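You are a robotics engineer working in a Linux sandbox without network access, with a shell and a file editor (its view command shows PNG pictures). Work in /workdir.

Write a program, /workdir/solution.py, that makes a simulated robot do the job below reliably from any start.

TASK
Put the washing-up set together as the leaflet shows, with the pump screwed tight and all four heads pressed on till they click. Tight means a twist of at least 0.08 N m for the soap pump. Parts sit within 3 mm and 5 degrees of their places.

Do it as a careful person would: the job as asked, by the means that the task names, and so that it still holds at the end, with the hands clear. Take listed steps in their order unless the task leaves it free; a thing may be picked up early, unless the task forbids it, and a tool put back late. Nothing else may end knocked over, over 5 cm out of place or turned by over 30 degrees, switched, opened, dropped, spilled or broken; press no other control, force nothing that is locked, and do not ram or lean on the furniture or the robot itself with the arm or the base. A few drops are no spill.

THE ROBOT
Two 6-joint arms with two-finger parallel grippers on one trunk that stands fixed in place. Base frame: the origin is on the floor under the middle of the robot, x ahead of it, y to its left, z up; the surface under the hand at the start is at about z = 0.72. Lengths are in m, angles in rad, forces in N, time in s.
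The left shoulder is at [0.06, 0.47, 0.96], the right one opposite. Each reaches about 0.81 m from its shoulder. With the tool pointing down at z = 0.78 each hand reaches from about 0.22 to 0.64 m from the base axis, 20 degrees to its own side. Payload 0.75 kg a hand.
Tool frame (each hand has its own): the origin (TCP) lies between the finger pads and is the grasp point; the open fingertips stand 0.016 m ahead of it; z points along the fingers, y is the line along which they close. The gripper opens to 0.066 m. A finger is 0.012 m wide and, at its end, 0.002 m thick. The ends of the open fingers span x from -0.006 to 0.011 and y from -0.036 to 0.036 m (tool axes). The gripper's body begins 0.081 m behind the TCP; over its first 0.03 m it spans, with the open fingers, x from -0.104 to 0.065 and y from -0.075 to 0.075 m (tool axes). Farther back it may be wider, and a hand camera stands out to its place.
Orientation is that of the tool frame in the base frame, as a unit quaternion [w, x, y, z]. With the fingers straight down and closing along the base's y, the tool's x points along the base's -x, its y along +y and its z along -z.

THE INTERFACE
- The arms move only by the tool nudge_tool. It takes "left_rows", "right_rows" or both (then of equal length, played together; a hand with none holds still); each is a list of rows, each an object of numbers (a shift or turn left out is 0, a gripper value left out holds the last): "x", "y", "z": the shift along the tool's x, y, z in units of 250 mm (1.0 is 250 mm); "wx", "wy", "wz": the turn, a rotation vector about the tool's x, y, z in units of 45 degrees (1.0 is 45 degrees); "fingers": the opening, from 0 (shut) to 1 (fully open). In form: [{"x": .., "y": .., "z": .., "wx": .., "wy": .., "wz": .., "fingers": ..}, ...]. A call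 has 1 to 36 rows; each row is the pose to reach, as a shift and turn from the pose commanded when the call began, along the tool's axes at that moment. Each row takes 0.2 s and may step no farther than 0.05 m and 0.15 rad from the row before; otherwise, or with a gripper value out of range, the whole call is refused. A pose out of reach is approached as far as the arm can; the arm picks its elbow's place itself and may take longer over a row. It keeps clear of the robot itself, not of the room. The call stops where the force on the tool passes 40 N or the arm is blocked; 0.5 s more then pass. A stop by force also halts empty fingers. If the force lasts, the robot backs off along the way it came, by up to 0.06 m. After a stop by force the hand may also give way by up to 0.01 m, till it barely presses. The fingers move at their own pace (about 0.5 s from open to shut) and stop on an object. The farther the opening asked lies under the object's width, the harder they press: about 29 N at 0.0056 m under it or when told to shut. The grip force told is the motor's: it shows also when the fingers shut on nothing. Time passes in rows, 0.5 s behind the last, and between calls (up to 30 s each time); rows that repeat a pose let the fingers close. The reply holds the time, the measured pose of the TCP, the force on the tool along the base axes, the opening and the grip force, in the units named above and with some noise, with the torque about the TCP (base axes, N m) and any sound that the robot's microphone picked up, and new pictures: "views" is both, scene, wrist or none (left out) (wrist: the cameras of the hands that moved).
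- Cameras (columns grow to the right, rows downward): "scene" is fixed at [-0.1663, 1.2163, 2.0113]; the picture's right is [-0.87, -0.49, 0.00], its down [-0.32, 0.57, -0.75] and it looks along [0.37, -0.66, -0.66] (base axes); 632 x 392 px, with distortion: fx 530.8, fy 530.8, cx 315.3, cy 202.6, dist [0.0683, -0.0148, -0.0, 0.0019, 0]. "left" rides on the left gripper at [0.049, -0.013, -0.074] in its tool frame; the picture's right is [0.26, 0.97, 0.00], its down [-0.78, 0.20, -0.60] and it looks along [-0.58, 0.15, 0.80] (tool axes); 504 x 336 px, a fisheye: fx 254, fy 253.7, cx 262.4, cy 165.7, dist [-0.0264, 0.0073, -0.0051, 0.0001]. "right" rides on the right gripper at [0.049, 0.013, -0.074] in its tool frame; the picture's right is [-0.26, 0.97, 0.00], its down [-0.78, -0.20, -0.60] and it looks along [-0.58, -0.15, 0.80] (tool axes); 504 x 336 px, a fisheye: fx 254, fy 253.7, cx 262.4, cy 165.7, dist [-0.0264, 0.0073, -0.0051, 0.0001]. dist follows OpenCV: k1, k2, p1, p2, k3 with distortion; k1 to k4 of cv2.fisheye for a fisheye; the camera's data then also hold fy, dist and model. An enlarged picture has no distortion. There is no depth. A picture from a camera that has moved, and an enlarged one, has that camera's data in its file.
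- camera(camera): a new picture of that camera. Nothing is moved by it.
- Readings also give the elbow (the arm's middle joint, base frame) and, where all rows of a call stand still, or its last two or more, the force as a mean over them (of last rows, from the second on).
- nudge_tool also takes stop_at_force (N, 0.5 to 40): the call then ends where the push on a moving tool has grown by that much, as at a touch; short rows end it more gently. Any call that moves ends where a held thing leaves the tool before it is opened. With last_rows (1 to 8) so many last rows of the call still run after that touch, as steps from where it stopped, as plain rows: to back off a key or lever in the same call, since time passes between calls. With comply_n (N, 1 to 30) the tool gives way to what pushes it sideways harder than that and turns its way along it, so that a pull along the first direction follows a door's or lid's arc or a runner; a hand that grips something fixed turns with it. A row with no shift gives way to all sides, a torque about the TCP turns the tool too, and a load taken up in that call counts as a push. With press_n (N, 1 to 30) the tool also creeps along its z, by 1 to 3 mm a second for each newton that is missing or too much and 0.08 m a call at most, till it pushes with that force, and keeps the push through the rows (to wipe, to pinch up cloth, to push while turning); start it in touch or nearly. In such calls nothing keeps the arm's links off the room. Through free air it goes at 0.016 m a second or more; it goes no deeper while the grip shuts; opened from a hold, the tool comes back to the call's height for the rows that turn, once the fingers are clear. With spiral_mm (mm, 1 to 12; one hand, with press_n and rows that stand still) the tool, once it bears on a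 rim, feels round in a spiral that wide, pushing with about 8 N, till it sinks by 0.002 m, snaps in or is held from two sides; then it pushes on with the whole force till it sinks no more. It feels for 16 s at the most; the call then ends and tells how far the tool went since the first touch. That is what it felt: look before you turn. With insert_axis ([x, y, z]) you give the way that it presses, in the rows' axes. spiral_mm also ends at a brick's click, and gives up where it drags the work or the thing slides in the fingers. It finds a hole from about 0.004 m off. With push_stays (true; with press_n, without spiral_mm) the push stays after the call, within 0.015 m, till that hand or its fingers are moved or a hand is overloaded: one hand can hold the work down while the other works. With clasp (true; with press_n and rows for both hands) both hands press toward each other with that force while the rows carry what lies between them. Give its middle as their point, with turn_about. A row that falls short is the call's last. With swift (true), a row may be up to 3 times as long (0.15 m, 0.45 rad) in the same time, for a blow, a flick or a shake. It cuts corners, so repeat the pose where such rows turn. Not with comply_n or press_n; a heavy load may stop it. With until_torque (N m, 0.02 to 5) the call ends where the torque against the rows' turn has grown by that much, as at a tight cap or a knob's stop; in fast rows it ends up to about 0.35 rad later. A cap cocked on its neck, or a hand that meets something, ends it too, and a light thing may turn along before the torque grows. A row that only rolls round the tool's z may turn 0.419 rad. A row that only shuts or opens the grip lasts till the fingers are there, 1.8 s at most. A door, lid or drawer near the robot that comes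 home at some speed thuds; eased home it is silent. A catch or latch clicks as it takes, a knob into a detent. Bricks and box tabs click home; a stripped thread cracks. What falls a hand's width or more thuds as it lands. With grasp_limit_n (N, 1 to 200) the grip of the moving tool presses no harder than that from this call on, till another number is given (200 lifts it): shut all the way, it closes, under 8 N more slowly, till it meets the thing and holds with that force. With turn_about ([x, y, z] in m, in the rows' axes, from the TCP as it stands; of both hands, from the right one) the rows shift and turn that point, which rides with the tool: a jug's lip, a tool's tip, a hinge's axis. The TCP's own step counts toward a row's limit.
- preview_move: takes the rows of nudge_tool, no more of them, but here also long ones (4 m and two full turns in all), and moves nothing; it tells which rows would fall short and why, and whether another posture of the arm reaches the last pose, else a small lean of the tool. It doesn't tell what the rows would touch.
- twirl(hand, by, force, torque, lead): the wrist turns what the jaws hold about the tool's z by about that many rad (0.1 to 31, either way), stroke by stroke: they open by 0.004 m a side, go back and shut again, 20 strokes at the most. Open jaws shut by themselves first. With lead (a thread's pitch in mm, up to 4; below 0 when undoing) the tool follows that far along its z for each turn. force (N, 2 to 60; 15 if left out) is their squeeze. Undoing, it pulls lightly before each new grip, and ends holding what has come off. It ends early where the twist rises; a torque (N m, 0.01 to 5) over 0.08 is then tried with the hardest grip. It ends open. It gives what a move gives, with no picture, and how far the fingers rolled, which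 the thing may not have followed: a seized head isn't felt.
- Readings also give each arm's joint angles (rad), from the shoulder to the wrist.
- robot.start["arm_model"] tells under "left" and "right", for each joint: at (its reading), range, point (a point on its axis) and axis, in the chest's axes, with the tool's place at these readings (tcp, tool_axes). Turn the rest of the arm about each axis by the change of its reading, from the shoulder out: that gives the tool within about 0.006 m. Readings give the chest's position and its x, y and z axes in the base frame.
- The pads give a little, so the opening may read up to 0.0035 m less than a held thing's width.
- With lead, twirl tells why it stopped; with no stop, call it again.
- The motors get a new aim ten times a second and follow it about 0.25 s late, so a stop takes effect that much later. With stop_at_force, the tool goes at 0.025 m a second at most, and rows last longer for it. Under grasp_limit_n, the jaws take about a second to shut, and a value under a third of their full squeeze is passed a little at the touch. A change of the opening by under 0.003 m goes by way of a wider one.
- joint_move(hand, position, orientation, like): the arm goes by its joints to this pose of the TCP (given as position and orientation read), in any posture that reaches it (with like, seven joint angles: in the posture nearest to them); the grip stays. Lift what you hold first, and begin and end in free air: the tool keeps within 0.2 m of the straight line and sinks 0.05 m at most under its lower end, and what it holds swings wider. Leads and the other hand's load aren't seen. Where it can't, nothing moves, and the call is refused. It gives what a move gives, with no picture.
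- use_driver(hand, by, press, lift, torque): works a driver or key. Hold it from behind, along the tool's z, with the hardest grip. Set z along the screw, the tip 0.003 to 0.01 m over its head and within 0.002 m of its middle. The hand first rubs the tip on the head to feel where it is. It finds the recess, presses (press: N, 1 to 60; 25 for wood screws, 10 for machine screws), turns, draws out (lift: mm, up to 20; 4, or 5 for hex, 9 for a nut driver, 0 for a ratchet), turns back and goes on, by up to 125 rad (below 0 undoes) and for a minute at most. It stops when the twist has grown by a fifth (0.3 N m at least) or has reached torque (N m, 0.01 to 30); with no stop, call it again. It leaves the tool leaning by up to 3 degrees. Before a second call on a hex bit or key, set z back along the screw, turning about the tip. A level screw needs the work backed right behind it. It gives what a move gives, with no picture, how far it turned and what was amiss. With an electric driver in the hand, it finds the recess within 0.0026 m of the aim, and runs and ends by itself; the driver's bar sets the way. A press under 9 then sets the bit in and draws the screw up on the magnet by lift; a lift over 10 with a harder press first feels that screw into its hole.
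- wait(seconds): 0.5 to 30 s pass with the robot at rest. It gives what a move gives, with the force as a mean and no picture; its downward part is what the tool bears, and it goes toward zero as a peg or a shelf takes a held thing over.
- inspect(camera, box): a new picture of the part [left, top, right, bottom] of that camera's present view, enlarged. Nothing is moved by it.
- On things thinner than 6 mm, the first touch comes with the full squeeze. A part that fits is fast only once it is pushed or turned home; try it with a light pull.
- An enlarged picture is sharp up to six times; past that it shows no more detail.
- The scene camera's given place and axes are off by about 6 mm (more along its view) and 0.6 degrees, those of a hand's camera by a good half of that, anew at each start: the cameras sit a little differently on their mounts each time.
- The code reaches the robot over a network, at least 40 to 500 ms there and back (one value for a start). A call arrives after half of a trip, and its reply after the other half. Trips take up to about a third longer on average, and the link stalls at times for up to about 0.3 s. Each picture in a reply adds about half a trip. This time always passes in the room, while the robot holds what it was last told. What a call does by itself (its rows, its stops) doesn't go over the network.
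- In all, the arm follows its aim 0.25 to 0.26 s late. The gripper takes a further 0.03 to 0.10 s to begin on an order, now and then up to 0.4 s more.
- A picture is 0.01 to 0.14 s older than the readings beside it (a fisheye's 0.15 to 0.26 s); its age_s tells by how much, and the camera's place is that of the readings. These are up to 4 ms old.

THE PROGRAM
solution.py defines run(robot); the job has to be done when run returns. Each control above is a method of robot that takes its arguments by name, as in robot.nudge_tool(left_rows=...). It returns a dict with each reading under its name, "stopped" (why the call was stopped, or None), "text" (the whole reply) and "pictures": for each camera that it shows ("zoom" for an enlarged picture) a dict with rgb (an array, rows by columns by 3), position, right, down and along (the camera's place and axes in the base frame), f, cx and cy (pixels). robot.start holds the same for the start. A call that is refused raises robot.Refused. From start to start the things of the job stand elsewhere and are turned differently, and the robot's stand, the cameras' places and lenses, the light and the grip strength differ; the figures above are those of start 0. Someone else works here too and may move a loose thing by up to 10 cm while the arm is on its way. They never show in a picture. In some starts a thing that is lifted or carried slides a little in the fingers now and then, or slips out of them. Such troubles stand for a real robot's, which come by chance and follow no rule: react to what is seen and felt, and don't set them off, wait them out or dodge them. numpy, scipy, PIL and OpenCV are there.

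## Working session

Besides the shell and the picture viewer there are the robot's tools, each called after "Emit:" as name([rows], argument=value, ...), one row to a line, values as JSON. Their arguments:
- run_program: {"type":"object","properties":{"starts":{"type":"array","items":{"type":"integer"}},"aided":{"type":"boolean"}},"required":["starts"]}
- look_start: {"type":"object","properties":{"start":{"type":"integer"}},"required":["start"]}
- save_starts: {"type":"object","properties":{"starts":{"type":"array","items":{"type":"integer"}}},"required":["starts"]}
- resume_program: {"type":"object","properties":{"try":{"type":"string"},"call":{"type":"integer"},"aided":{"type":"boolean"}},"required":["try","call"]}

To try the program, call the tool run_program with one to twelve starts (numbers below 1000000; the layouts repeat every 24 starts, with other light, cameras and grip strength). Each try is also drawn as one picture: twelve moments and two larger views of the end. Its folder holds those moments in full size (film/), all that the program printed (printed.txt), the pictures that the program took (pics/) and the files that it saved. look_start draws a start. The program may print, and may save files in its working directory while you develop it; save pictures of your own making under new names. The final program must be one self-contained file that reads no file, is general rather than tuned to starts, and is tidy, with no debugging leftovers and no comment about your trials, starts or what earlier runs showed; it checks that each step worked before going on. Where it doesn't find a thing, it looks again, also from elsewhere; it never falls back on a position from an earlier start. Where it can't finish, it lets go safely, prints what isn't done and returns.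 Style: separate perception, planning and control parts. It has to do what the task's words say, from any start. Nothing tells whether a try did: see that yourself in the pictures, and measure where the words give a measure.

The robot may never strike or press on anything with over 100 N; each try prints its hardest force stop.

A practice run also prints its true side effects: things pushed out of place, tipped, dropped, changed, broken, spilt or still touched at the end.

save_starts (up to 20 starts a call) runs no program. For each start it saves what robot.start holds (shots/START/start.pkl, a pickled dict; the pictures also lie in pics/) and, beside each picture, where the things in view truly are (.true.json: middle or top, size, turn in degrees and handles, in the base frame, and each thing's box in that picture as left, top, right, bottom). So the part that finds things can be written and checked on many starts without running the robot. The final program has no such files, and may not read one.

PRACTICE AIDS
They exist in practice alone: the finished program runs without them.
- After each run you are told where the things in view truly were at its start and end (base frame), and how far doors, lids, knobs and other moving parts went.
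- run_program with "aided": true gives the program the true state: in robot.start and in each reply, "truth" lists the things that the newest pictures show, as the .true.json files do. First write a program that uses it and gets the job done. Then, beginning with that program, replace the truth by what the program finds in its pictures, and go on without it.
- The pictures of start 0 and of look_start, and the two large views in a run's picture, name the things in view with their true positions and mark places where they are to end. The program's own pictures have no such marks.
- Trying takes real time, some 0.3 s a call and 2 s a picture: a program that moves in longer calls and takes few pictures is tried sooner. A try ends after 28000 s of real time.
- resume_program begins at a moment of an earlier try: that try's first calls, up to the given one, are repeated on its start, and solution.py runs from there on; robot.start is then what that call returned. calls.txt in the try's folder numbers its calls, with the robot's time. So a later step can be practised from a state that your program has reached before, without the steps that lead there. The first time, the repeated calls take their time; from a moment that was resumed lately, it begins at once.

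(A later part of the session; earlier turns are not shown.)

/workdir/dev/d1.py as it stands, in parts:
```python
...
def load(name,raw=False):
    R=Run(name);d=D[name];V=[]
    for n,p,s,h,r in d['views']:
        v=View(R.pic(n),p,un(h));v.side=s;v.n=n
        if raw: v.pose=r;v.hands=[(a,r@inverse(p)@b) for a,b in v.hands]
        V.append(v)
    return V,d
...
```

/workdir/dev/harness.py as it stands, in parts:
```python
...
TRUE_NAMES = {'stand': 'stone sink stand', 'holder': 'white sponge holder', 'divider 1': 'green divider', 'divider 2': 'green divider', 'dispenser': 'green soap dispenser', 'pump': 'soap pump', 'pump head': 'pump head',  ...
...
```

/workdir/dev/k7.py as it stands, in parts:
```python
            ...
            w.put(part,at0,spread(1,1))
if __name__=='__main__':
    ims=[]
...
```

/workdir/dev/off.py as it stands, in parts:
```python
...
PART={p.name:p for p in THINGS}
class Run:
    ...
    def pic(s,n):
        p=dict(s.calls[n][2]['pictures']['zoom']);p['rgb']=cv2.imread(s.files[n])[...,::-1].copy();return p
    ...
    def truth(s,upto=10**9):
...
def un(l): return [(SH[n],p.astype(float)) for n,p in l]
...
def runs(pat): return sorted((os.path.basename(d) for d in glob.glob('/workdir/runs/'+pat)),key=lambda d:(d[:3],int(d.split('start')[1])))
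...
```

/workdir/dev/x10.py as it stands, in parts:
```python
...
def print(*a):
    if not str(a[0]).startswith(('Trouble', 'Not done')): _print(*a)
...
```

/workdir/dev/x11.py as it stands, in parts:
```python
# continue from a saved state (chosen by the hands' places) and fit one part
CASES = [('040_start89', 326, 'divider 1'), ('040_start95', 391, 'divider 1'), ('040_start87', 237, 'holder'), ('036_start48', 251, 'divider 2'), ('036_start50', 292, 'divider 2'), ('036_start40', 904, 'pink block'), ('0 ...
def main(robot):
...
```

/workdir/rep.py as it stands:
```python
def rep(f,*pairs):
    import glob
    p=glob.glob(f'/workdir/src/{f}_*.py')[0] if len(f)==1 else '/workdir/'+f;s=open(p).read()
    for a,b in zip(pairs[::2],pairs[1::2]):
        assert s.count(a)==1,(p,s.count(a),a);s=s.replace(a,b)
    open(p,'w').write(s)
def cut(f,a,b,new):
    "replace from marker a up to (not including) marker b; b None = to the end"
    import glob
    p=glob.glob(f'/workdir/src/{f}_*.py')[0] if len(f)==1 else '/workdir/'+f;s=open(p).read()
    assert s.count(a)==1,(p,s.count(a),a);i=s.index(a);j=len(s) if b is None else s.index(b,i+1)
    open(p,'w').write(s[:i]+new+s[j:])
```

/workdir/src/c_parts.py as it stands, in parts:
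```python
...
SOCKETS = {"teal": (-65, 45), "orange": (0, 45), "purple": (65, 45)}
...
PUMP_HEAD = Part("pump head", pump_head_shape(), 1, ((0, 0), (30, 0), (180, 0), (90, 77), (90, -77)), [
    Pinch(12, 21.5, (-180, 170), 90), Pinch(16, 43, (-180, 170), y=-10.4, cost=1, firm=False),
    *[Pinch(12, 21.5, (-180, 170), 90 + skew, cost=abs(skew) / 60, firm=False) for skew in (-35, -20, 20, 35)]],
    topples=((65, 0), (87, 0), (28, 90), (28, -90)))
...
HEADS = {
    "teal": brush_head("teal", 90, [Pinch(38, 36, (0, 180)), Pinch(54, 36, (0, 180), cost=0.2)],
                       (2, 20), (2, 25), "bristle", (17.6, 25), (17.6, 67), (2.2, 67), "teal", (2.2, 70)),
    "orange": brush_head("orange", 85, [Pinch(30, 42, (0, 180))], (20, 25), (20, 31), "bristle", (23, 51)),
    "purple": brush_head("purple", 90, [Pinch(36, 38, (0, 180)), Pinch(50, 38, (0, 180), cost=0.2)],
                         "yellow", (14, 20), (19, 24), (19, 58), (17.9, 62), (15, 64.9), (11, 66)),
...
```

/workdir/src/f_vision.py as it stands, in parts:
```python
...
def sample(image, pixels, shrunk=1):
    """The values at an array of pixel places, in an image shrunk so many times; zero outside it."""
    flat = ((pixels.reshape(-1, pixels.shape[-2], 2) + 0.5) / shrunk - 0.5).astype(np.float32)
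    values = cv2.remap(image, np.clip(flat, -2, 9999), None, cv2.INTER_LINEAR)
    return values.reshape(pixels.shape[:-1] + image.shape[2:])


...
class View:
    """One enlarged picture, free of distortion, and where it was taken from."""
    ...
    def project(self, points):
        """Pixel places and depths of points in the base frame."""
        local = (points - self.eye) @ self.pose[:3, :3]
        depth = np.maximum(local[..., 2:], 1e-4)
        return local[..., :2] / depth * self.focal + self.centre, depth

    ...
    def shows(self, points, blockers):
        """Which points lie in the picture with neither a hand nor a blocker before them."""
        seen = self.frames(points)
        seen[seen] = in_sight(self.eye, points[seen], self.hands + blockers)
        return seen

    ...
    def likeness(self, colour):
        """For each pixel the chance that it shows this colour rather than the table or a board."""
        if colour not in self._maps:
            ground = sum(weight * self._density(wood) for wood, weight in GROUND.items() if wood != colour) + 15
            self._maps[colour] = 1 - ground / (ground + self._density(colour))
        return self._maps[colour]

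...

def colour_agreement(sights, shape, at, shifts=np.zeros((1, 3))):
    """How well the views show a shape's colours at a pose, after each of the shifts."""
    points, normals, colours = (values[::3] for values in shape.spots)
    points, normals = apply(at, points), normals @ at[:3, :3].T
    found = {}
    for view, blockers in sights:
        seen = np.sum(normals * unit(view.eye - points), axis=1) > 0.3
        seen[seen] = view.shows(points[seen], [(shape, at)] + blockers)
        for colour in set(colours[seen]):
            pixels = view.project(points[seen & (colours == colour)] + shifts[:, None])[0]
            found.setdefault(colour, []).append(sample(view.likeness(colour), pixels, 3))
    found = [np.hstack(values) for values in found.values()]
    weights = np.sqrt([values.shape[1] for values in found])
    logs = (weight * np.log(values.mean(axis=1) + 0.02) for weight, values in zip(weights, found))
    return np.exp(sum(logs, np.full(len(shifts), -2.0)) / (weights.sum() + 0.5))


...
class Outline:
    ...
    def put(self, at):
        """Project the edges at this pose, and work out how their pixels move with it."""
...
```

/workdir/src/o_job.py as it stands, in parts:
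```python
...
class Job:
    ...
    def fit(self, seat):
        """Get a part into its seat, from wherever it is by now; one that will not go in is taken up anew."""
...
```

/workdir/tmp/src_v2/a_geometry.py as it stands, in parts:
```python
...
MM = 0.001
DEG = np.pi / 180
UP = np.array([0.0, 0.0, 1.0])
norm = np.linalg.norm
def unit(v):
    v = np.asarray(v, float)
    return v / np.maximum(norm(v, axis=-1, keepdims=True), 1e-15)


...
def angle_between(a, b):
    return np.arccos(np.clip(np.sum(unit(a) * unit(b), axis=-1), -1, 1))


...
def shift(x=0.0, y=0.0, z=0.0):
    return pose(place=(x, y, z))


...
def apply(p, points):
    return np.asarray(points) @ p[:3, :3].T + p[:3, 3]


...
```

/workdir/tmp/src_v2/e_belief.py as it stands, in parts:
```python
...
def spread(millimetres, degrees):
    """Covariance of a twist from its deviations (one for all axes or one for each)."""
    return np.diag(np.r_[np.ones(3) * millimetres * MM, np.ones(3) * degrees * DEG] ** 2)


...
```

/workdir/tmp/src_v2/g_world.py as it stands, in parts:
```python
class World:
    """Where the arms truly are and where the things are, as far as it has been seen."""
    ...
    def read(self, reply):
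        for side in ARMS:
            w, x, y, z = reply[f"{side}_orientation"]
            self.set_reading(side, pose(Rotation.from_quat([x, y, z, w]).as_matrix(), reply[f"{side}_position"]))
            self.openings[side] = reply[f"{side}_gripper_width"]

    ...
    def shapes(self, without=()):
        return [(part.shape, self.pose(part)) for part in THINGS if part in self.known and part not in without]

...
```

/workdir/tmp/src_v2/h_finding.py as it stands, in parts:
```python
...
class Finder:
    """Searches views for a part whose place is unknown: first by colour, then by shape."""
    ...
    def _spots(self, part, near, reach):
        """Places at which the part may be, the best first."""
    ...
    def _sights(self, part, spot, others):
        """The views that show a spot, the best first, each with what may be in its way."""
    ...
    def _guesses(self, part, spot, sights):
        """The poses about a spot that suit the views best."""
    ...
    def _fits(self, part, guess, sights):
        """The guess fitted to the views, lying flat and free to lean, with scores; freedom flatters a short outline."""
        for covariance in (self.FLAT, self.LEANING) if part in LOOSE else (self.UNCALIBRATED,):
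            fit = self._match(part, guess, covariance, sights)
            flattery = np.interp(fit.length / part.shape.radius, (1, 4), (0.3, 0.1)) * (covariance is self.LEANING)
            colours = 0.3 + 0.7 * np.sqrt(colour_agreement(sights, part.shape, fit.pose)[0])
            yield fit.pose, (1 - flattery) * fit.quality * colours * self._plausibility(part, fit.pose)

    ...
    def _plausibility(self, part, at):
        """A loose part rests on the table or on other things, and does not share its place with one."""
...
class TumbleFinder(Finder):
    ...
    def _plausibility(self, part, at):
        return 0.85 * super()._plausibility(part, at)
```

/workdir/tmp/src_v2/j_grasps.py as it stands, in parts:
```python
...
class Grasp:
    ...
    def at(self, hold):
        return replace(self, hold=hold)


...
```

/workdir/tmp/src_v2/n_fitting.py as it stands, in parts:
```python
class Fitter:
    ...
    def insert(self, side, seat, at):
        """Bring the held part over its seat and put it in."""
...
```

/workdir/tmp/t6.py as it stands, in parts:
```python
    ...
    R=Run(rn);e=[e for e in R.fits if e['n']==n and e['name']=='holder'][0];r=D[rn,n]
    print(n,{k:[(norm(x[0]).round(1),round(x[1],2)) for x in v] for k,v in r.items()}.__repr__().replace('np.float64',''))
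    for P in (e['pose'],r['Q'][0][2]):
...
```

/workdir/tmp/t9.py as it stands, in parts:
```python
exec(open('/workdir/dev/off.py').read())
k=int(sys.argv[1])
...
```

```bash
cd /workdir && sed -n 135,160p src/h_finding.py; sed -n 1,60p src/l_scout.py; sed -n 172,182p src/c_parts.py | cut -c1-130; sed -n 201,214p src/c_parts.py; grep -n "def brush_head" -A8 src/c_parts.py; for r in runs/05[034]_*; do echo -n "$(basename $r) "; grep -E "^\[[0-9]{1,2}\] FIND (teal|orange) head" $r/notes.txt | awk '{printf "%s %s ", $3,$6; for(i=1;i<=NF;i++) if($i=="tilt") printf "t%s ", $(i+1); printf "| "}'; for c in teal orange; do grep -E "FIND $c head 2 " $r/notes.txt | head -1 | awk '{printf "%s ", $6}'; done; echo; done; python dev/g2.py 4 0.9 054_start116:913,915,958,960
```

```text
    def _fits(self, part, guess, sights):
        """The guess fitted to the views, lying flat and free to lean, with scores; freedom flatters a short outline."""
        for covariance in (self.FLAT, self.LEANING) if part in LOOSE else (self.UNCALIBRATED,):
            fit = self._match(part, guess, covariance, sights)
            flattery = np.interp(fit.length / part.shape.radius, (1, 4), (0.3, 0.1)) * (covariance is self.LEANING)
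            colours = 0.3 + 0.7 * np.sqrt(colour_agreement(sights, part.shape, fit.pose)[0])
            yield fit.pose, (1 - flattery) * fit.quality * colours * self._plausibility(part, fit.pose)

    def _best_look_alike(self, part, at, sights):
        """Of the poses with the same outer outline, the one that accounts for the most edges."""
        fits = (self._match(part, part.turned_over(at, *turn), self.LEANING, sights) for turn in part.look_alikes)
        return max(fits, key=lambda fit: (fit.quality - self.BY_CHANCE) * fit.length
                   * self._plausibility(part, fit.pose)).pose

    def _plausibility(self, part, at):
        """A loose part rests on the table or on other things, and does not share its place with one."""
        world, middle = self.world, apply(at, part.shape.middle)
        if part not in LOOSE or SEATS[part].on in world.riders(STAND) and norm(
                apply(world.seated_pose(SEATS[part]), part.shape.middle) - middle) < 15 * MM:
            return 1.0
        alone = all(norm(world.middle(other) - middle) > 15 * MM for other in world.known & set(LOOSE) - {part})
        return alone * world.on_table(apply(at, part.mark), -5 * MM) / (1 + (world.gap(part, at) / 0.02) ** 2)

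    def find_board(self, board):
        """The boards lie square to the table and are redder than it."""
        grid = self._grid(self.CELL / 2) + UP * (TABLE + BOARD_THICKNESS)


# ======================================================================================
# Control: looking, grasping and fitting
# ======================================================================================

class Scout:
    """Moves the cameras about, to find things and to measure where they are."""

    CALIBRATION_VIEWS = ((0, 15, 0, 0.3), (40, 45, 0, 0.26), (0, 20, 75, 0.24),       # heading, pitch, roll, distance
                         (0, 55, 0, 0.25), (0, 20, -75, 0.24), (-40, 45, 0, 0.26))

    def __init__(self, world, eyes, motion):
        self.world, self.eyes, self.motion = world, eyes, motion

    def take_stock(self):
        """Find the stand, learn the arms' errors from it, and then find all the rest."""
        world, views = self.world, self.survey()
        at, score = max((Finder(world, [view for view in views if view.side == side]).find(STAND, most_views=1)
                         for side in ARMS), key=lambda found: found[1])
        if score < Finder.LIKELY:
            raise Trouble("the stand was not found")
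        world.put(STAND, pose(rot_z(yaw_of(at)), (*at[:2, 3], TABLE)), spread((25, 25, 0.1), (0.02, 0.02, 5)))
        self.motion.park(*ARMS)
        for side in ARMS:
            self._calibrate(side)
        for view in views:
            self.eyes.revise(view)
        finder, doubtful = Finder(world, views), []
        for board in (WALNUT, BEECH):
            world.put(board, finder.find_board(board)[0], spread(3, 1))
        for part in LOOSE:
            at, score = finder.find(part)
            if score > Finder.POSSIBLE:
                world.put(part, at, spread(4, 4))
            if score < Finder.LIKELY:
                doubtful.append(part)
        return doubtful

    def survey(self):
        views = []
        for goals in zip(survey_poses(self.world, "left"), survey_poses(self.world, "right")[::-1]):
            self.motion.travel(dict(zip(ARMS, goals)), FULL_OPENING)
            views += [self.eyes.shoot(side, Eyes.WIDE) for side in ARMS]
        return views

    def _calibrate(self, side):
        world, seen = self.world, 0
        for k, (heading, pitch, roll, distance) in enumerate(self.CALIBRATION_VIEWS):
            points = apply(world.pose(STAND), STAND.spots[0][::20])
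            wanted = sight_line(heading_from(side, points.mean(axis=0)) + heading * DEG, pitch * DEG)
            tool = plan_view(world, Relief(world, lowest=CRUISING - 25 * MM), side, points, [], distance,
                             lambda sights, rolls: -3 * angle_between(sights, wanted) - np.abs(rolls - roll * DEG))
            if self._go(side, tool):
                if k < 2:
                    self.eyes.look_at_fingers(side)
                seen += self.eyes.look(side, STAND)[0]
        self.motion.park(side)
        if seen < 3:
            raise Trouble(f"the {side} camera does not make out the stand")
    shape = Shape(turned(colour, (5.2, 12), (5.2, 1.5), (7, 0), (12, 0), (12, 20), *top))
    return Part(f"{colour} head", shape, 0, ((0, 0), (lying_tilt, 0), (180, 0)),
                [*pinches, Pinch(10, 24, (90, 180), cost=0.2)], clarity=0.45)


STAND = Part("stand", stand_shape(), 1, pinches=[
    Pinch(38, 27, (0, 70), turn, x, y, cost=abs(x) / 40) for x, y in SOCKETS.values() for turn in range(0, 360, 15)])
HOLDER = Part("holder", holder_shape(), 1, ((0, 0), (90, 0), (90, 180), (180, 0)), [
    Pinch(46, 60, (-70, 70)), *[Pinch(46, 60, (-70, 70), 0, x, cost=0.7, firm=False) for x in (-35, 35)],
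    *[Pinch(51, 2.5, (-50, 50), 90, x, cost=1.5, firm=False) for x in (-66.7, 66.7)],
    *[Pinch(30.8, 61.6, (-70, 70), turn, y=y, cost=3, firm=False, slope=90) for turn, y in ((0, -27), (180, 27))],
HEADS = {
    "teal": brush_head("teal", 90, [Pinch(38, 36, (0, 180)), Pinch(54, 36, (0, 180), cost=0.2)],
                       (2, 20), (2, 25), "bristle", (17.6, 25), (17.6, 67), (2.2, 67), "teal", (2.2, 70)),
    "orange": brush_head("orange", 85, [Pinch(30, 42, (0, 180))], (20, 25), (20, 31), "bristle", (23, 51)),
    "purple": brush_head("purple", 90, [Pinch(36, 38, (0, 180)), Pinch(50, 38, (0, 180), cost=0.2)],
                         "yellow", (14, 20), (19, 24), (19, 58), (17.9, 62), (15, 64.9), (11, 66)),
}
BEECH = Part("beech board", board_shape(
    "beech", *[block("beech", x + a, x + a + 6, -120, -20, 9, 20.5) for x in (-105, -45) for a in (-8.1, 2.1)],
    turned("beech", (10.9, 9), (10.9, 59), (3.7, 59), (3.7, 9), centre=(100, -95))), 1)
WALNUT = Part("walnut board", board_shape("walnut", *[
    turned("walnut", (14.8, 9), (14.8, 34), (10.6, 34), (10.6, 9), centre=(95, y)) for y in (-80, 0, 80)]), 1)
LOOSE = [DISPENSER, *BLOCKS.values(), *DIVIDERS, HOLDER, HANDLES["teal"], HANDLES["purple"], HEADS["purple"],
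         HANDLES["orange"], HEADS["teal"], HEADS["orange"], PUMP_HEAD, PUMP]       # the easiest to tell apart first
171:def brush_head(colour, lying_tilt, pinches, *top):
172-    shape = Shape(turned(colour, (5.2, 12), (5.2, 1.5), (7, 0), (12, 0), (12, 20), *top))
173-    return Part(f"{colour} head", shape, 0, ((0, 0), (lying_tilt, 0), (180, 0)),
174-                [*pinches, Pinch(10, 24, (90, 180), cost=0.2)], clarity=0.45)
175-
176-
177-STAND = Part("stand", stand_shape(), 1, pinches=[
178-    Pinch(38, 27, (0, 70), turn, x, y, cost=abs(x) / 40) for x, y in SOCKETS.values() for turn in range(0, 360, 15)])
179-HOLDER = Part("holder", holder_shape(), 1, ((0, 0), (90, 0), (90, 180), (180, 0)), [
050_start44 teal 0.59 t0 t0 | orange 0.71 t0 t0 | 0.59 0.65 
050_start45 teal 0.73 t0 t0 | orange 0.77 t0 t0 | teal 0.62 t0 t0 | 0.62 0.66 
050_start46 teal 0.67 t0 t0 | orange 0.81 t0 t0 | 0.53 0.71 
050_start47 teal 0.73 t0 t0 | orange 0.75 t0 t0 | 0.67 0.76 
050_start68 teal 0.59 t0 t0 | orange 0.73 t0 t0 | 0.68 0.62 
050_start69 teal 0.67 t0 t0 | orange 0.72 t0 t0 | teal 0.54 t0 t0 | 0.54 0.56 
050_start70 teal 0.69 t0 t0 | orange 0.8 t0 t0 | 0.7 0.79 
050_start71 teal 0.72 t0 t0 | orange 0.76 t0 t0 | 0.29 0.78 
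050_start96 teal 0.71 t0 t0 | orange 0.78 t0 t0 | 0.53 0.74 
050_start97 teal 0.7 t0 t0 | orange 0.74 t0 t0 | 0.59 0.74 
050_start98 teal 0.68 t0 t0 | orange 0.51 t180 t180 | 0.66 0.56 
050_start99 teal 0.7 t0 t0 | orange 0.68 t0 t0 | teal 0.63 t0 t0 | 0.63 0.74 
053_start100 teal 0.67 t90 t90 | orange 0.8 t0 t0 | 0.68 0.8 
053_start101 teal 0.68 t0 t0 | orange 0.7 t0 t0 | 0.26 0.78 
053_start102 teal 0.74 t0 t0 | orange 0.77 t0 t0 | 0.7 0.78 
053_start103 teal 0.71 t0 t0 | orange 0.8 t0 t0 | 0.66 0.78 
053_start104 teal 0.69 t0 t0 | orange 0.77 t0 t0 | 0.6 0.5 
053_start105 teal 0.75 t0 t0 | orange 0.78 t0 t0 | 0.64 0.71 
053_start106 teal 0.66 t0 t0 | orange 0.77 t0 t0 | 0.62 0.73 
053_start107 teal 0.7 t0 t0 | orange 0.76 t0 t0 | 0.67 0.74 
053_start108 teal 0.69 t0 t0 | orange 0.77 t0 t0 | 0.63 0.49 
053_start109 teal 0.72 t90 t90 | orange 0.79 t0 t0 | 0.68 0.78 
053_start110 teal 0.72 t0 t0 | orange 0.78 t0 t0 | 0.66 0.79 
053_start111 teal 0.73 t0 t0 | orange 0.82 t0 t0 | teal 0.63 t0 t0 | 0.63 0.8 
054_start112 teal 0.58 t0 t0 | orange 0.62 t1 t0 | 0.59 0.73 
054_start113 teal 0.75 t0 t0 | orange 0.69 t180 t180 | 0.7 0.63 
054_start114 teal 0.71 t89 t90 | orange 0.8 t0 t0 | 0.63 0.73 
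054_start115 teal 0.69 t0 t0 | orange 0.79 t0 t0 | 0.65 0.35 
054_start116 teal 0.43 t6 t0 | orange 0.44 t0 t0 | 0.38 0.26 
054_start117 teal 0.76 t0 t0 | orange 0.8 t0 t0 | teal 0.67 t0 t0 | 0.67 0.74 
054_start118 teal 0.72 t0 t0 | orange 0.79 t0 t0 | 0.27 0.8 
054_start119 teal 0.64 t0 t0 | orange 0.76 t0 t0 | 0.63 0.68 
054_start120 teal 0.67 t0 t0 | orange 0.61 t1 t0 | 0.63 0.59 
054_start121 teal 0.75 t0 t0 | orange 0.76 t0 t0 | 0.54 0.69 
054_start122 teal 0.31 t180 t0 | orange 0.35 t7 t180 | teal 0.21 t180 t0 | teal 0.24 t0 t0 | teal 0.2 t180 t0 | teal 0.2 t0 t0 | teal 0.21 t179 t0 | teal 0.24 t180 t0 | teal 0.21 t180 t0 | 0.21 0.26 
054_start124 teal 0.78 t90 t90 | orange 0.77 t0 t0 | 0.51 
```

View /workdir/tmp/a.png

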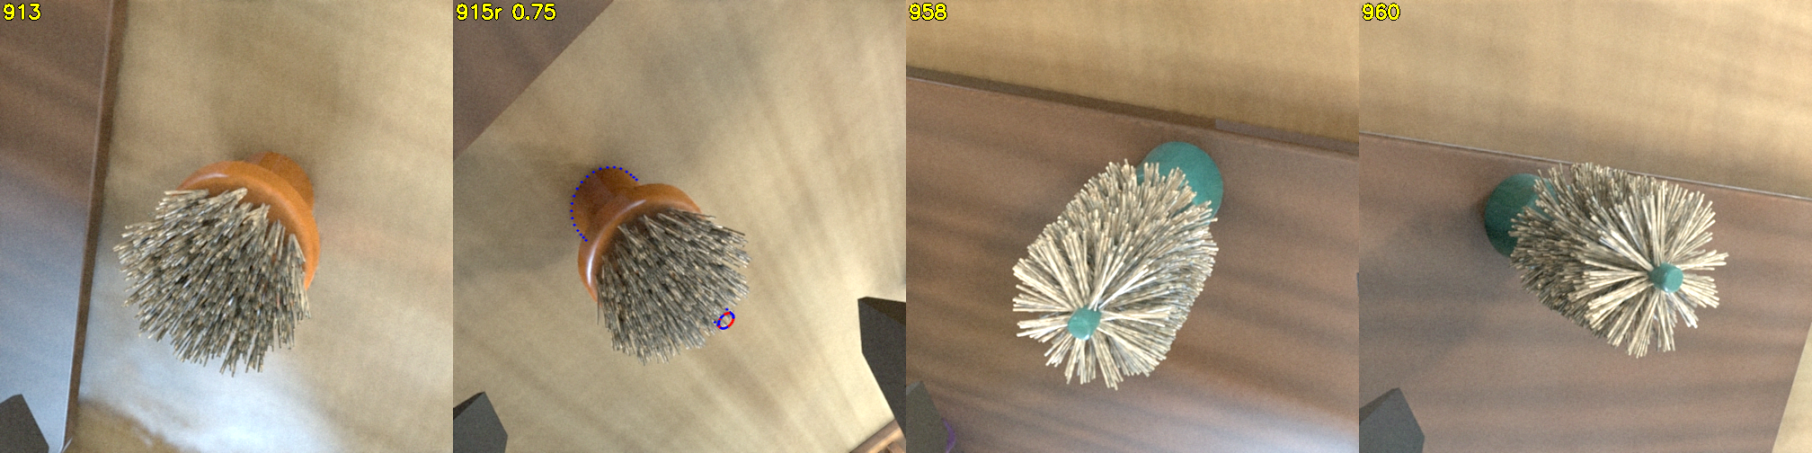

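```bash
cd /workdir && sed -n 10,36p src/c_parts.py; grep -n "telling_colours" -B1 -A7 src/c_parts.py | sed -n 1,40p; cat > tmp/u1.py <<'E'
exec(open('/workdir/dev/off.py').read())
def setup(rn,name,k=0):
    R=Run(rn);e=[e for e in R.L if e[0]=='find' and e[2]==name][k]
    w=World(R.calls[0][2])
    for nm,P in e[5]: w.put(PART[nm],P.astype(float),spread(1,1))
    return R,e,w,[View(R.pic(n),P,un(h)) for n,P,h in e[4]]
def percol(sights,shape,at):
    points, normals, colours = (values[::3] for values in shape.spots)
    points, normals = apply(at, points), normals @ at[:3, :3].T;found = {}
    for view, blockers in sights:
        seen = np.sum(normals * unit(view.eye - points), axis=1) > 0.3
        seen[seen] = view.shows(points[seen], [(shape, at)] + blockers)
        for colour in set(colours[seen]):
            pixels = view.project(points[seen & (colours == colour)][None])[0]
            found.setdefault(str(colour), []).append((sample(view.likeness(colour), pixels, 3)[0],sample(view.looks,pixels,3)[0]))
    return ' '.join(f"{c} n{sum(len(x[0]) for x in v)} {np.hstack([x[0] for x in v]).mean():.2f} {np.median(np.vstack([x[1] for x in v]),0)}" for c,v in found.items())
if __name__=='__main__':
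  for rn in ('054_start116','054_start122'):
    R,e,w,V=setup(rn,'teal head');F=Finder(w,V);part=HEADS['teal'];T=R.truth(70)
    print(rn,[T[TRUE_NAMES[c+' head']][0]['centre'] for c in ('teal','orange')])
    for spot in itertools.islice(F._spots(part,None,.15),6):
        s=F._sights(part,spot,w.shapes([part]))[:4]
        b=max([f for g in F._guesses(part,spot,s[:3]) for f in F._fits(part,g,s)],key=lambda f:f[1])
        print(spot.round(3),round(b[1],2),b[0][:3,3].round(3),round(angle_between(b[0][:3,2],UP)/DEG),percol(s,part.shape,b[0]))
    c=np.array(T[TRUE_NAMES['teal head']][0]['centre']);g=shift(*c-part.shape.middle);s=F._sights(part,c,w.shapes([part]))[:4]
    for b in F._fits(part,g,s): print('true',round(b[1],2),b[0][:3,3].round(3),percol(s,part.shape,b[0]))
E
python tmp/u1.py
```

```text
BASE_FRONT, BASE_TOP = 0.19, 0.835              # the robot's own base
LOOKS = {                                       # warmth, tint, brightness, roughness: means and deviations
    "table": ((0.24, -0.07, 0.1, -4.7), (0.13, 0.03, 0.18, 0.6)),
    "beech": ((0.31, -0.01, 0.0, -4.4), (0.17, 0.04, 0.33, 0.8)),
    "walnut": ((0.19, 0.04, 0.0, -4.3), (0.18, 0.03, 0.20, 0.6)),
    "stone": ((-0.14, -0.04, 0.0, -4.2), (0.08, 0.03, 0.36, 0.8)),
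    "white": ((0.02, -0.04, 0.1, -4.0), (0.11, 0.04, 0.32, 0.8)),
    "black": ((0.04, -0.03, -0.7, -3.1), (0.18, 0.04, 0.45, 0.7)),
    "chrome": ((0.07, -0.03, 0.0, -2.9), (0.13, 0.035, 0.40, 0.6)),
    "tube": ((-0.06, -0.03, 0.5, -3.6), (0.08, 0.03, 0.28, 1.0)),
    "bristle": ((0.13, -0.06, -0.1, -2.7), (0.13, 0.045, 0.37, 0.35)),
    "wood": ((0.63, -0.09, 0.0, -3.3), (0.12, 0.04, 0.40, 0.8)),
    "blue": ((-0.56, -0.23, 0.0, -3.9), (0.14, 0.05, 0.40, 0.8)),
    "green": ((0.03, -0.55, -0.3, -3.5), (0.12, 0.15, 0.35, 0.8)),
    "mint": ((-0.03, -0.25, 0.1, -4.0), (0.16, 0.06, 0.40, 0.9)),
    "pink": ((0.13, 0.38, 0.1, -4.0), (0.14, 0.06, 0.40, 0.8)),
    "yellow": ((0.61, -0.33, 0.2, -3.8), (0.15, 0.05, 0.40, 0.8)),
    "teal": ((-0.26, -0.48, -0.1, -3.1), (0.17, 0.15, 0.40, 0.7)),
    "orange": ((0.88, 0.00, -0.1, -3.0), (0.26, 0.08, 0.40, 0.7)),
    "purple": ((-0.10, 0.39, -0.1, -3.1), (0.14, 0.15, 0.40, 0.7)),
}
GROUND = {"table": 4, "beech": 1, "walnut": 1}


def rounded_box(colour, half_x, half_y, radius, height, fillet):
    insets = [(fillet * (1 - np.cos(a)), fillet * (1 - np.sin(a))) for a in np.linspace(0, np.pi / 2, 4)]
    insets += [(height - z, d) for z, d in reversed(insets)]
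124-    @cached_property
125:    def telling_colours(self):
126-        return set(self.shape.colours) - {"wood", "tube"}
127-
128-    @cached_property
129-    def telling_points(self):
130-        points, _, colours = self.spots
131:        return points[np.isin(colours, list(self.telling_colours))]
132-
133-    @cached_property
134-    def mark(self):
135-        return self.telling_points.mean(axis=0)
136-
137-    @cached_property
138-    def mark_size(self):
054_start116 [[0.426, -0.319, 0.764], [0.545, -0.128, 0.745]]
[ 0.56 -0.12  0.75] 0.43 [ 0.55 -0.12  0.72] 6 bristle n109 0.68 [ 0.18 -0.04 -0.3  -2.72] teal n19 0.00 [ 0.7  -0.02 -0.66 -2.76]
[ 0.43 -0.32  0.75] 0.33 [ 0.41 -0.32  0.73] 0 bristle n52 0.51 [ 0.24 -0.05 -0.09 -2.7 ] teal n4 0.00 [ 0.21 -0.05  0.35 -2.61]
[0.66 0.08 0.74] 0.26 [0.66 0.09 0.72] 0 bristle n131 0.45 [-0.   -0.05  0.1  -3.11] teal n30 0.01 [ 0.18 -0.07 -0.48 -2.78]
[0.64 0.05 0.75] 0.3 [0.66 0.1  0.74] 90 bristle n141 0.34 [ 0.08 -0.06 -0.2  -3.68] teal n41 0.02 [-0.   -0.05  0.02 -2.47]
[0.67 0.16 0.74] 0.32 [0.67 0.21 0.75] 90 bristle n114 0.23 [ 0.2  -0.02 -0.14 -3.45] teal n8 0.00 [ 0.19 -0.01 -0.17 -3.6 ]
[0.64 0.11 0.75] 0.25 [0.66 0.09 0.72] 0 bristle n144 0.42 [ 0.03 -0.05  0.05 -3.07] teal n29 0.01 [ 0.16 -0.07 -0.57 -2.81]
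true 0.35 [ 0.43 -0.32  0.73] bristle n58 0.67 [ 0.21 -0.04  0.06 -2.53] teal n4 0.00 [ 0.22 -0.06  0.11 -2.71]
true 0.32 [ 0.42 -0.32  0.73] bristle n94 0.69 [ 0.21 -0.05  0.1  -2.61] teal n12 0.07 [ 0.21 -0.05 -0.17 -2.64]
054_start122 [[0.451, -0.326, 0.764], [0.639, -0.635, 0.745]]
[ 0.46 -0.32  0.75] 0.19 [ 0.41 -0.34  0.75] 90 bristle n90 0.42 [ 0.11 -0.02 -0.01 -2.76] teal n33 0.00 [ 0.35  0.08 -0.38 -4.2 ]
[0.71 0.34 0.74] 0.19 [0.7  0.34 0.72] 72 bristle n123 0.16 [ 0.21 -0.05  0.09 -4.91] teal n41 0.00 [ 0.21 -0.04 -0.33 -3.01]
[ 0.62 -0.62  0.74] 0.31 [ 0.63 -0.62  0.79] 180 bristle n56 0.50 [ 0.24 -0.04 -0.13 -2.85] teal n28 0.00 [ 0.86 -0.02 -0.13 -2.9 ]
[0.56 0.34 0.74] 0.2 [0.55 0.36 0.73] 12 bristle n73 0.19 [ 0.15 -0.04 -0.21 -3.89] teal n9 0.01 [ 0.17 -0.03 -0.2  -2.67]
[0.68 0.34 0.75] 0.23 [0.72 0.33 0.74] 90 bristle n126 0.15 [ 0.17 -0.04  0.1  -4.68] teal n37 0.01 [ 0.07 -0.03 -0.04 -2.46]
[ 0.68 -0.5   0.75] 0.29 [ 0.64 -0.48  0.75] 90 bristle n69 0.14 [ 0.22 -0.04  0.04 -4.04] teal n12 0.00 [ 0.5  -0.03 -0.41 -2.95]
true 0.68 [ 0.45 -0.33  0.73] bristle n58 0.77 [ 0.09 -0.04  0.02 -2.39] teal n5 0.30 [-0.29 -0.42  0.28 -2.14]
true 0.48 [ 0.45 -0.33  0.73] bristle n59 0.77 [ 0.09 -0.04  0.02 -2.39] teal n5 0.27 [-0.29 -0.44  0.27 -2.13]
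```

```bash
cd /workdir && cat > tmp/u2.py <<'E'
__name__='x';exec(open('/workdir/tmp/u1.py').read())
k=int(sys.argv[1]);out=[]
for rn in runs('05[034]_*')[k::2]:
    R=Run(rn)
    for e in R.L:
        if e[0]=='find' and e[2].split()[0] in SOCKETS and e[2].endswith('head') and e[3][0] is not None:
            part=PART[e[2]];at=e[3][0];col=e[2].split()[0]
            w=World(R.calls[0][2])
            for nm,P in e[5]: w.put(PART[nm],P.astype(float),spread(1,1))
            V=[View(R.pic(n),P,un(h)) for n,P,h in e[4]];F=Finder(w,V)
            s=F._sights(part,apply(at,part.mark),w.shapes([part]))[:4]
            points, normals, colours = (values[::3] for values in part.shape.spots)
            points, normals = apply(at, points), normals @ at[:3, :3].T;vals=[]
            for view,b in s:
                seen = (np.sum(normals * unit(view.eye - points), axis=1) > 0.3)&(colours==col)
                seen[seen] = view.shows(points[seen], [(part.shape, at)] + b)
                if seen.any(): vals+=list(sample(view.likeness(col),view.project(points[seen][None])[0],3)[0])
            t=R.truth(e[1]).get(TRUE_NAMES[e[2]]);err=norm(apply(at,part.shape.middle)-t[0]['centre'])/MM
            out.append((rn,e[1],col,len(V),e[3][1],len(vals),np.mean(vals) if vals else -1,err))
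pickle.dump(out,open(f'tmp/u2_{k}.pkl','wb'))
E
time (python tmp/u2.py 0 & python tmp/u2.py 1; wait); python - <<'E'
import pickle,numpy as np
O=pickle.load(open('tmp/u2_0.pkl','rb'))+pickle.load(open('tmp/u2_1.pkl','rb'))
for c in ('teal','orange','purple'):
    g=[o for o in O if o[2]==c and o[7]<15];print(c,len(g),'like',np.percentile([o[6] for o in g if o[5]>=8],[0,5,50]).round(2),'n',np.percentile([o[5] for o in g],[0,5,25,50]))
for o in O:
    if o[7]<25 and (o[4]<.5 or o[6]<.2): print(o[0],o[1],o[2],o[3],'s %.2f n %d like %.2f err %.0f'%o[4:])
b=[o for o in O if o[7]>=25];print('wrong',[(o[2][0],o[5],round(float(o[6]),2)) for o in b][:60])
E
```

```text
teal 94 like [0.15 0.21 0.37] n [ 5.  6.  9. 13.]
orange 73 like [0.32 0.38 0.54] n [ 3.   7.6 10.  12. ]
purple 75 like [0.25 0.28 0.4 ] n [0.  2.7 5.  9. ]
050_start46 65 teal 22 s 0.67 n 9 like 0.18 err 2
050_start70 65 teal 22 s 0.69 n 11 like 0.19 err 3
050_start98 65 purple 22 s 0.85 n 0 like -1.00 err 2
053_start104 876 orange 2 s 0.50 n 11 like 0.52 err 9
053_start108 936 orange 2 s 0.49 n 15 like 0.42 err 11
053_start108 979 purple 2 s 0.45 n 6 like 0.42 err 11
053_start110 65 purple 22 s 0.78 n 3 like 0.13 err 1
054_start122 65 purple 22 s 0.84 n 0 like -1.00 err 2
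054_start122 1032 teal 22 s 0.42 n 5 like 0.06 err 6
054_start122 1032 teal 22 s 0.39 n 7 like 0.01 err 7
054_start122 1037 teal 2 s 0.41 n 5 like 0.01 err 6
054_start122 1037 teal 2 s 0.42 n 7 like 0.31 err 7
054_start119 65 teal 22 s 0.64 n 14 like 0.15 err 5
054_start124 1036 teal 2 s 0.45 n 28 like 0.41 err 5
054_start124 1046 teal 2 s 0.37 n 28 like 0.42 err 7
054_start124 1054 teal 4 s 0.28 n 54 like 0.22 err 6
054_start124 1054 teal 4 s 0.24 n 54 like 0.23 err 7
054_start124 1058 teal 2 s 0.40 n 23 like 0.36 err 5
054_start124 1058 teal 2 s 0.34 n 23 like 0.34 err 5
054_start124 1068 teal 2 s 0.40 n 23 like 0.32 err 6
054_start124 1078 teal 2 s 0.34 n 29 like 0.32 err 5
054_start124 1086 teal 4 s 0.29 n 48 like 0.25 err 5
054_start124 1086 teal 4 s 0.21 n 49 like 0.25 err 11
054_start124 1090 teal 2 s 0.45 n 24 like 0.33 err 5
054_start124 1100 teal 2 s 0.47 n 29 like 0.39 err 5
wrong [('t', 19, 0.0), ('o', 3, 0.03), ('t', 10, 0.0), ('o', 30, 0.04), ('o', 23, 0.03), ('o', 23, 0.04), ('o', 31, 0.05), ('o', 9, 0.04), ('o', 9, 0.05), ('o', 16, 0.05), ('o', 3, 0.05), ('o', 31, 0.05), ('o', 4, 0.03), ('o', 8, 0.03), ('o', 31, 0.04), ('o', 10, 0.03), ('o', 6, 0.02), ('o', 26, 0.02), ('o', 20, 0.04), ('o', 31, 0.05), ('o', 6, 0.04), ('o', 30, 0.05), ('o', 13, 0.03), ('o', 13, 0.04), ('o', 1, 0.04), ('o', 39, 0.05), ('o', 13, 0.03), ('o', 29, 0.05), ('o', 7, 0.02), ('o', 24, 0.02), ('o', 21, 0.02), ('o', 6, 0.15), ('o', 13, 0.05), ('o', 31, 0.05), ('o', 9, 0.08), ('o', 3, 0.02), ('o', 4, 0.02), ('o', 30, 0.04), ('o', 10, 0.02), ('o', 30, 0.04), ('o', 8, 0.06), ('o', 23, 0.02), ('o', 27, 0.03), ('o', 31, 0.05), ('o', 9, 0.03), ('o', 30, 0.04), ('o', 13, 0.04), ('o', 3, 0.02), ('o', 12, 0.03), ('o', 12, 0.02), ('o', 2, 0.02), ('o', 31, 0.05), ('o', 15, 0.06), ('o', 25, 0.02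), ('o', 24, 0.01), ('o', 28, 0.04), ('o', 12, 0.01), ('o', 31, 0.05), ('o', 13, 0.02), ('o', 14, 0.03)]
real	0m38.909s
user	1m2.562s
sys	0m1.944s
```

```bash
cd /workdir && cat > tmp/e3.py <<'E'
import sys;sys.path.insert(0,'/workdir');sys.path.insert(0,'/workdir/dev');sys.path.insert(0,'/workdir/tmp')
from rep import *
rep('f','''def colour_agreement(sights, shape, at, shifts=np.zeros((1, 3))):
    """How well the views show a shape's colours at a pose, after each of the shifts."""
''','''def colours_found(sights, shape, at, shifts=np.zeros((1, 3))):
    """For each colour of a shape, how well the views show it at the spots in sight, after each of the shifts."""
''','''    found = [np.hstack(values) for values in found.values()]
''','''    return {colour: np.hstack(values) for colour, values in found.items()}


def colour_agreement(sights, shape, at, shifts=np.zeros((1, 3))):
    """How well the views show all of a shape's colours at a pose, after each of the shifts."""
    found = colours_found(sights, shape, at, shifts).values()
''')
rep('h','''            colours = 0.3 + 0.7 * np.sqrt(colour_agreement(sights, part.shape, fit.pose)[0])
            yield fit.pose, (1 - flattery) * fit.quality * colours * self._plausibility(part, fit.pose)
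''','''            colours = self._colour_score(part, fit.pose, sights)
            yield fit.pose, (1 - flattery) * fit.quality * colours * self._plausibility(part, fit.pose)

    @staticmethod
    def _colour_score(part, at, sights):
        """The heads are much alike: one that does not show its own colour where it should is another one."""
        for colour, found in colours_found(sights, part.shape, at).items():
            if part is HEADS.get(colour) and found.size >= 8 and found.mean() < 0.09:
                return 0.2
        return 0.3 + 0.7 * np.sqrt(colour_agreement(sights, part.shape, at)[0])
''')
rep('c','HEADS["teal"], HEADS["orange"], PUMP_HEAD','HEADS["orange"], HEADS["teal"], PUMP_HEAD')
E
python tmp/e3.py; cat > tmp/u3.py <<'E'
__name__='x';exec(open('/workdir/tmp/u1.py').read())
for rn in ('054_start116','054_start122'):
    R,e,w,V=setup(rn,'teal head');F=Finder(w,V);part=HEADS['teal'];T=R.truth(70)
    c=np.array(T[TRUE_NAMES['teal head']][0]['centre'])
    for spot in itertools.islice(F._spots(part,c,.04),1):
        S=F._sights(part,spot,w.shapes([part]));s=S[:4]
        print(rn,c,spot*1000,[(v.side if 0 else round(norm(v.eye-spot),2),round(angle_between(v.eye-spot,UP)/DEG)) for v,_ in S].__repr__().replace('np.float64',''))
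        for g in F._guesses(part,spot,s[:3]):
            print(' guess',(g[:3,3]*1000).round(),round(angle_between(g[:3,2],UP)/DEG),[(round(float(b[1]),2),(b[0][:3,3]*1000).round().tolist()) for b in F._fits(part,g,s)])
E
python tmp/u3.py; grep -n "def survey_poses" -A16 src/*.py | cut -d- -f3-; grep -E "FIND teal|TROUBLE" runs/054_start122/notes.txt | cut -c1-130
```

```text
054_start116 [ 0.43 -0.32  0.76] [ 426. -316.  754.] [((0.31), 14), ((0.32), 17), ((0.34), 25)]
 guess [ 408. -311.  747.] 90 [(0.09, [410.0, -312.0, 744.0]), (0.08, [411.0, -309.0, 731.0])]
 guess [ 416. -321.  729.] 0 [(0.33, [413.0, -322.0, 730.0]), (0.26, [417.0, -321.0, 736.0])]
 guess [ 410. -321.  747.] 90 [(0.09, [412.0, -321.0, 746.0]), (0.09, [413.0, -321.0, 743.0])]
054_start122 [ 0.45 -0.33  0.76] [ 462. -322.  754.] [((0.32), 18), ((0.32), 19), ((0.35), 30), ((0.33), 23)]
 guess [ 407. -341.  747.] 90 [(0.07, [409.0, -338.0, 746.0]), (0.06, [406.0, -332.0, 739.0])]
src/i_routes.py:246:def survey_poses(world, side):
    """Tool poses whose pictures cover this arm's side of the table, from the outside inward."""
    arm, poses = ARMS[side], []
    targets = ((-0.15, 0.68), (-0.2, 0.5), (-0.15, 0.33), (0.17, 0.5), (0.12, 0.68), (0.4, 0.68),
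               (0.55, 0.5), (0.45, 0.33), (1.0, 0.36), (0.92, 0.53), (0.68, 0.68))
    for k, (heading, radius) in enumerate(targets):
        target, eye = (arm.shoulder * [1, 1, 0] + rot_z(arm.sign * turn) @ [out, 0, z] for turn, out, z in (
            (heading, radius, TABLE + 0.02), (max(heading, 0.08), 0.06 + 0.6 * radius, TABLE + 0.33)))
        poses.append(viewing_pose(world, side, target, unit(target - eye), norm(target - eye),
                                  (-1) ** k * 14 * DEG, 10 * DEG))
    return poses
[65] FIND teal handle 22 0.71 [ 647 -485  729] tilt 0 yaw 2 true-err [2. 0. 1.] tilt 0 yaw -90.0
[65] FIND teal head 22 0.31 [ 633 -624  789] tilt 180 yaw -4 true-err [ 182. -298.  -10.] tilt 0 yaw -17.0
[69] FIND teal head 2 0.21 [ 640 -634  773] tilt 180 yaw -4 true-err [ 189. -308.  -26.] tilt 0 yaw -17.0
[77] FIND teal head 4 0.24 [ 631 -628  721] tilt 0 yaw -0 true-err [ 180. -302.   -8.] tilt 0 yaw -17.0
[77] FIND teal head 4 0.2 [ 640 -635  772] tilt 180 yaw -121 true-err [ 189. -309.  -27.] tilt 0 yaw -17.0
[81] FIND teal head 2 0.2 [ 631 -630  721] tilt 0 yaw -0 true-err [ 180. -304.   -8.] tilt 0 yaw -17.0
[81] FIND teal head 2 0.21 [ 640 -635  772] tilt 179 yaw 42 true-err [ 190. -310.  -27.] tilt 0 yaw -17.0
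[85] FIND teal head 2 0.24 [ 640 -635  773] tilt 180 yaw -120 true-err [ 189. -309.  -26.] tilt 0 yaw -17.0
[85] FIND teal head 2 0.21 [ 640 -635  773] tilt 180 yaw -118 true-err [ 189. -309.  -26.] tilt 0 yaw -17.0
[119] FIND teal head 22 0.29 [ 632 -627  720] tilt 0 yaw 1 true-err [ 181. -301.   -9.] tilt 0 yaw -17.0
[119] FIND teal head 22 0.29 [ 635 -631  719] tilt 28 yaw -156 true-err [ 173. -289.  -14.] tilt 0 yaw -17.0
[124] FIND teal head 2 0.18 [ 629 -634  718] tilt 0 yaw 0 true-err [ 178. -308.  -11.] tilt 0 yaw -17.0
[124] FIND teal head 2 0.21 [ 640 -635  772] tilt 180 yaw -178 true-err [ 188. -309.  -26.] tilt 0 yaw -17.0
[128] FIND teal head 2 0.21 [ 633 -628  719] tilt 0 yaw 1 true-err [ 182. -301.  -10.] tilt 0 yaw -17.0
[128] FIND teal head 2 0.2 [ 640 -635  773] tilt 179 yaw 89 true-err [ 190. -309.  -26.] tilt 0 yaw -17.0
[128] TROUBLE the teal head was not found
[467] TROUBLE the pump slid in the fingers
[853] FIND teal handle 2 0.64 [ 646 -486  729] tilt 0 yaw 1 true-err [ 1. -1.  1.] tilt 0 yaw -90.0
[990] FIND teal head 4 0.33 [ 643 -655  737] tilt 90 yaw -175 true-err [ 188. -294.  -27.] tilt 0 yaw -17.0
[990] FIND teal head 4 0.17 [ 653 -479  744] tilt 95 yaw -58 true-err [ 172. -172.  -24.] tilt 0 yaw -17.0
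[994] FIND teal head 2 0.27 [ 655 -625  737] tilt 90 yaw -51 true-err [ 177. -322.  -27.] tilt 0 yaw -17.0
[994] FIND teal head 2 0.21 [ 657 -632  728] tilt 97 yaw -40 true-err [ 183. -334.  -41.] tilt 0 yaw -17.0
[998] FIND teal head 2 0.21 [ 652 -479  743] tilt 90 yaw -24 true-err [ 185. -185.  -20.] tilt 0 yaw -17.0
[998] FIND teal head 2 0.15 [ 654 -481  744] tilt 91 yaw -56 true-err [ 173. -176.  -21.] tilt 0 yaw -17.0
[1032] FIND teal head 22 0.42 [ 457 -326  729] tilt 0 yaw -0 true-err [ 6. -0. -0.] tilt 0 yaw -17.0
[1032] FIND teal head 22 0.39 [ 447 -321  729] tilt 19 yaw -89 true-err [-3. -8. -3.] tilt 0 yaw -17.0
[1037] FIND teal head 2 0.41 [ 451 -320  729] tilt 0 yaw -0 true-err [-0.  6. -0.] tilt 0 yaw -17.0
[1037] FIND teal head 2 0.42 [ 450 -325  734] tilt 11 yaw -5 true-err [-2. -7.  3.] tilt 0 yaw -17.0
```

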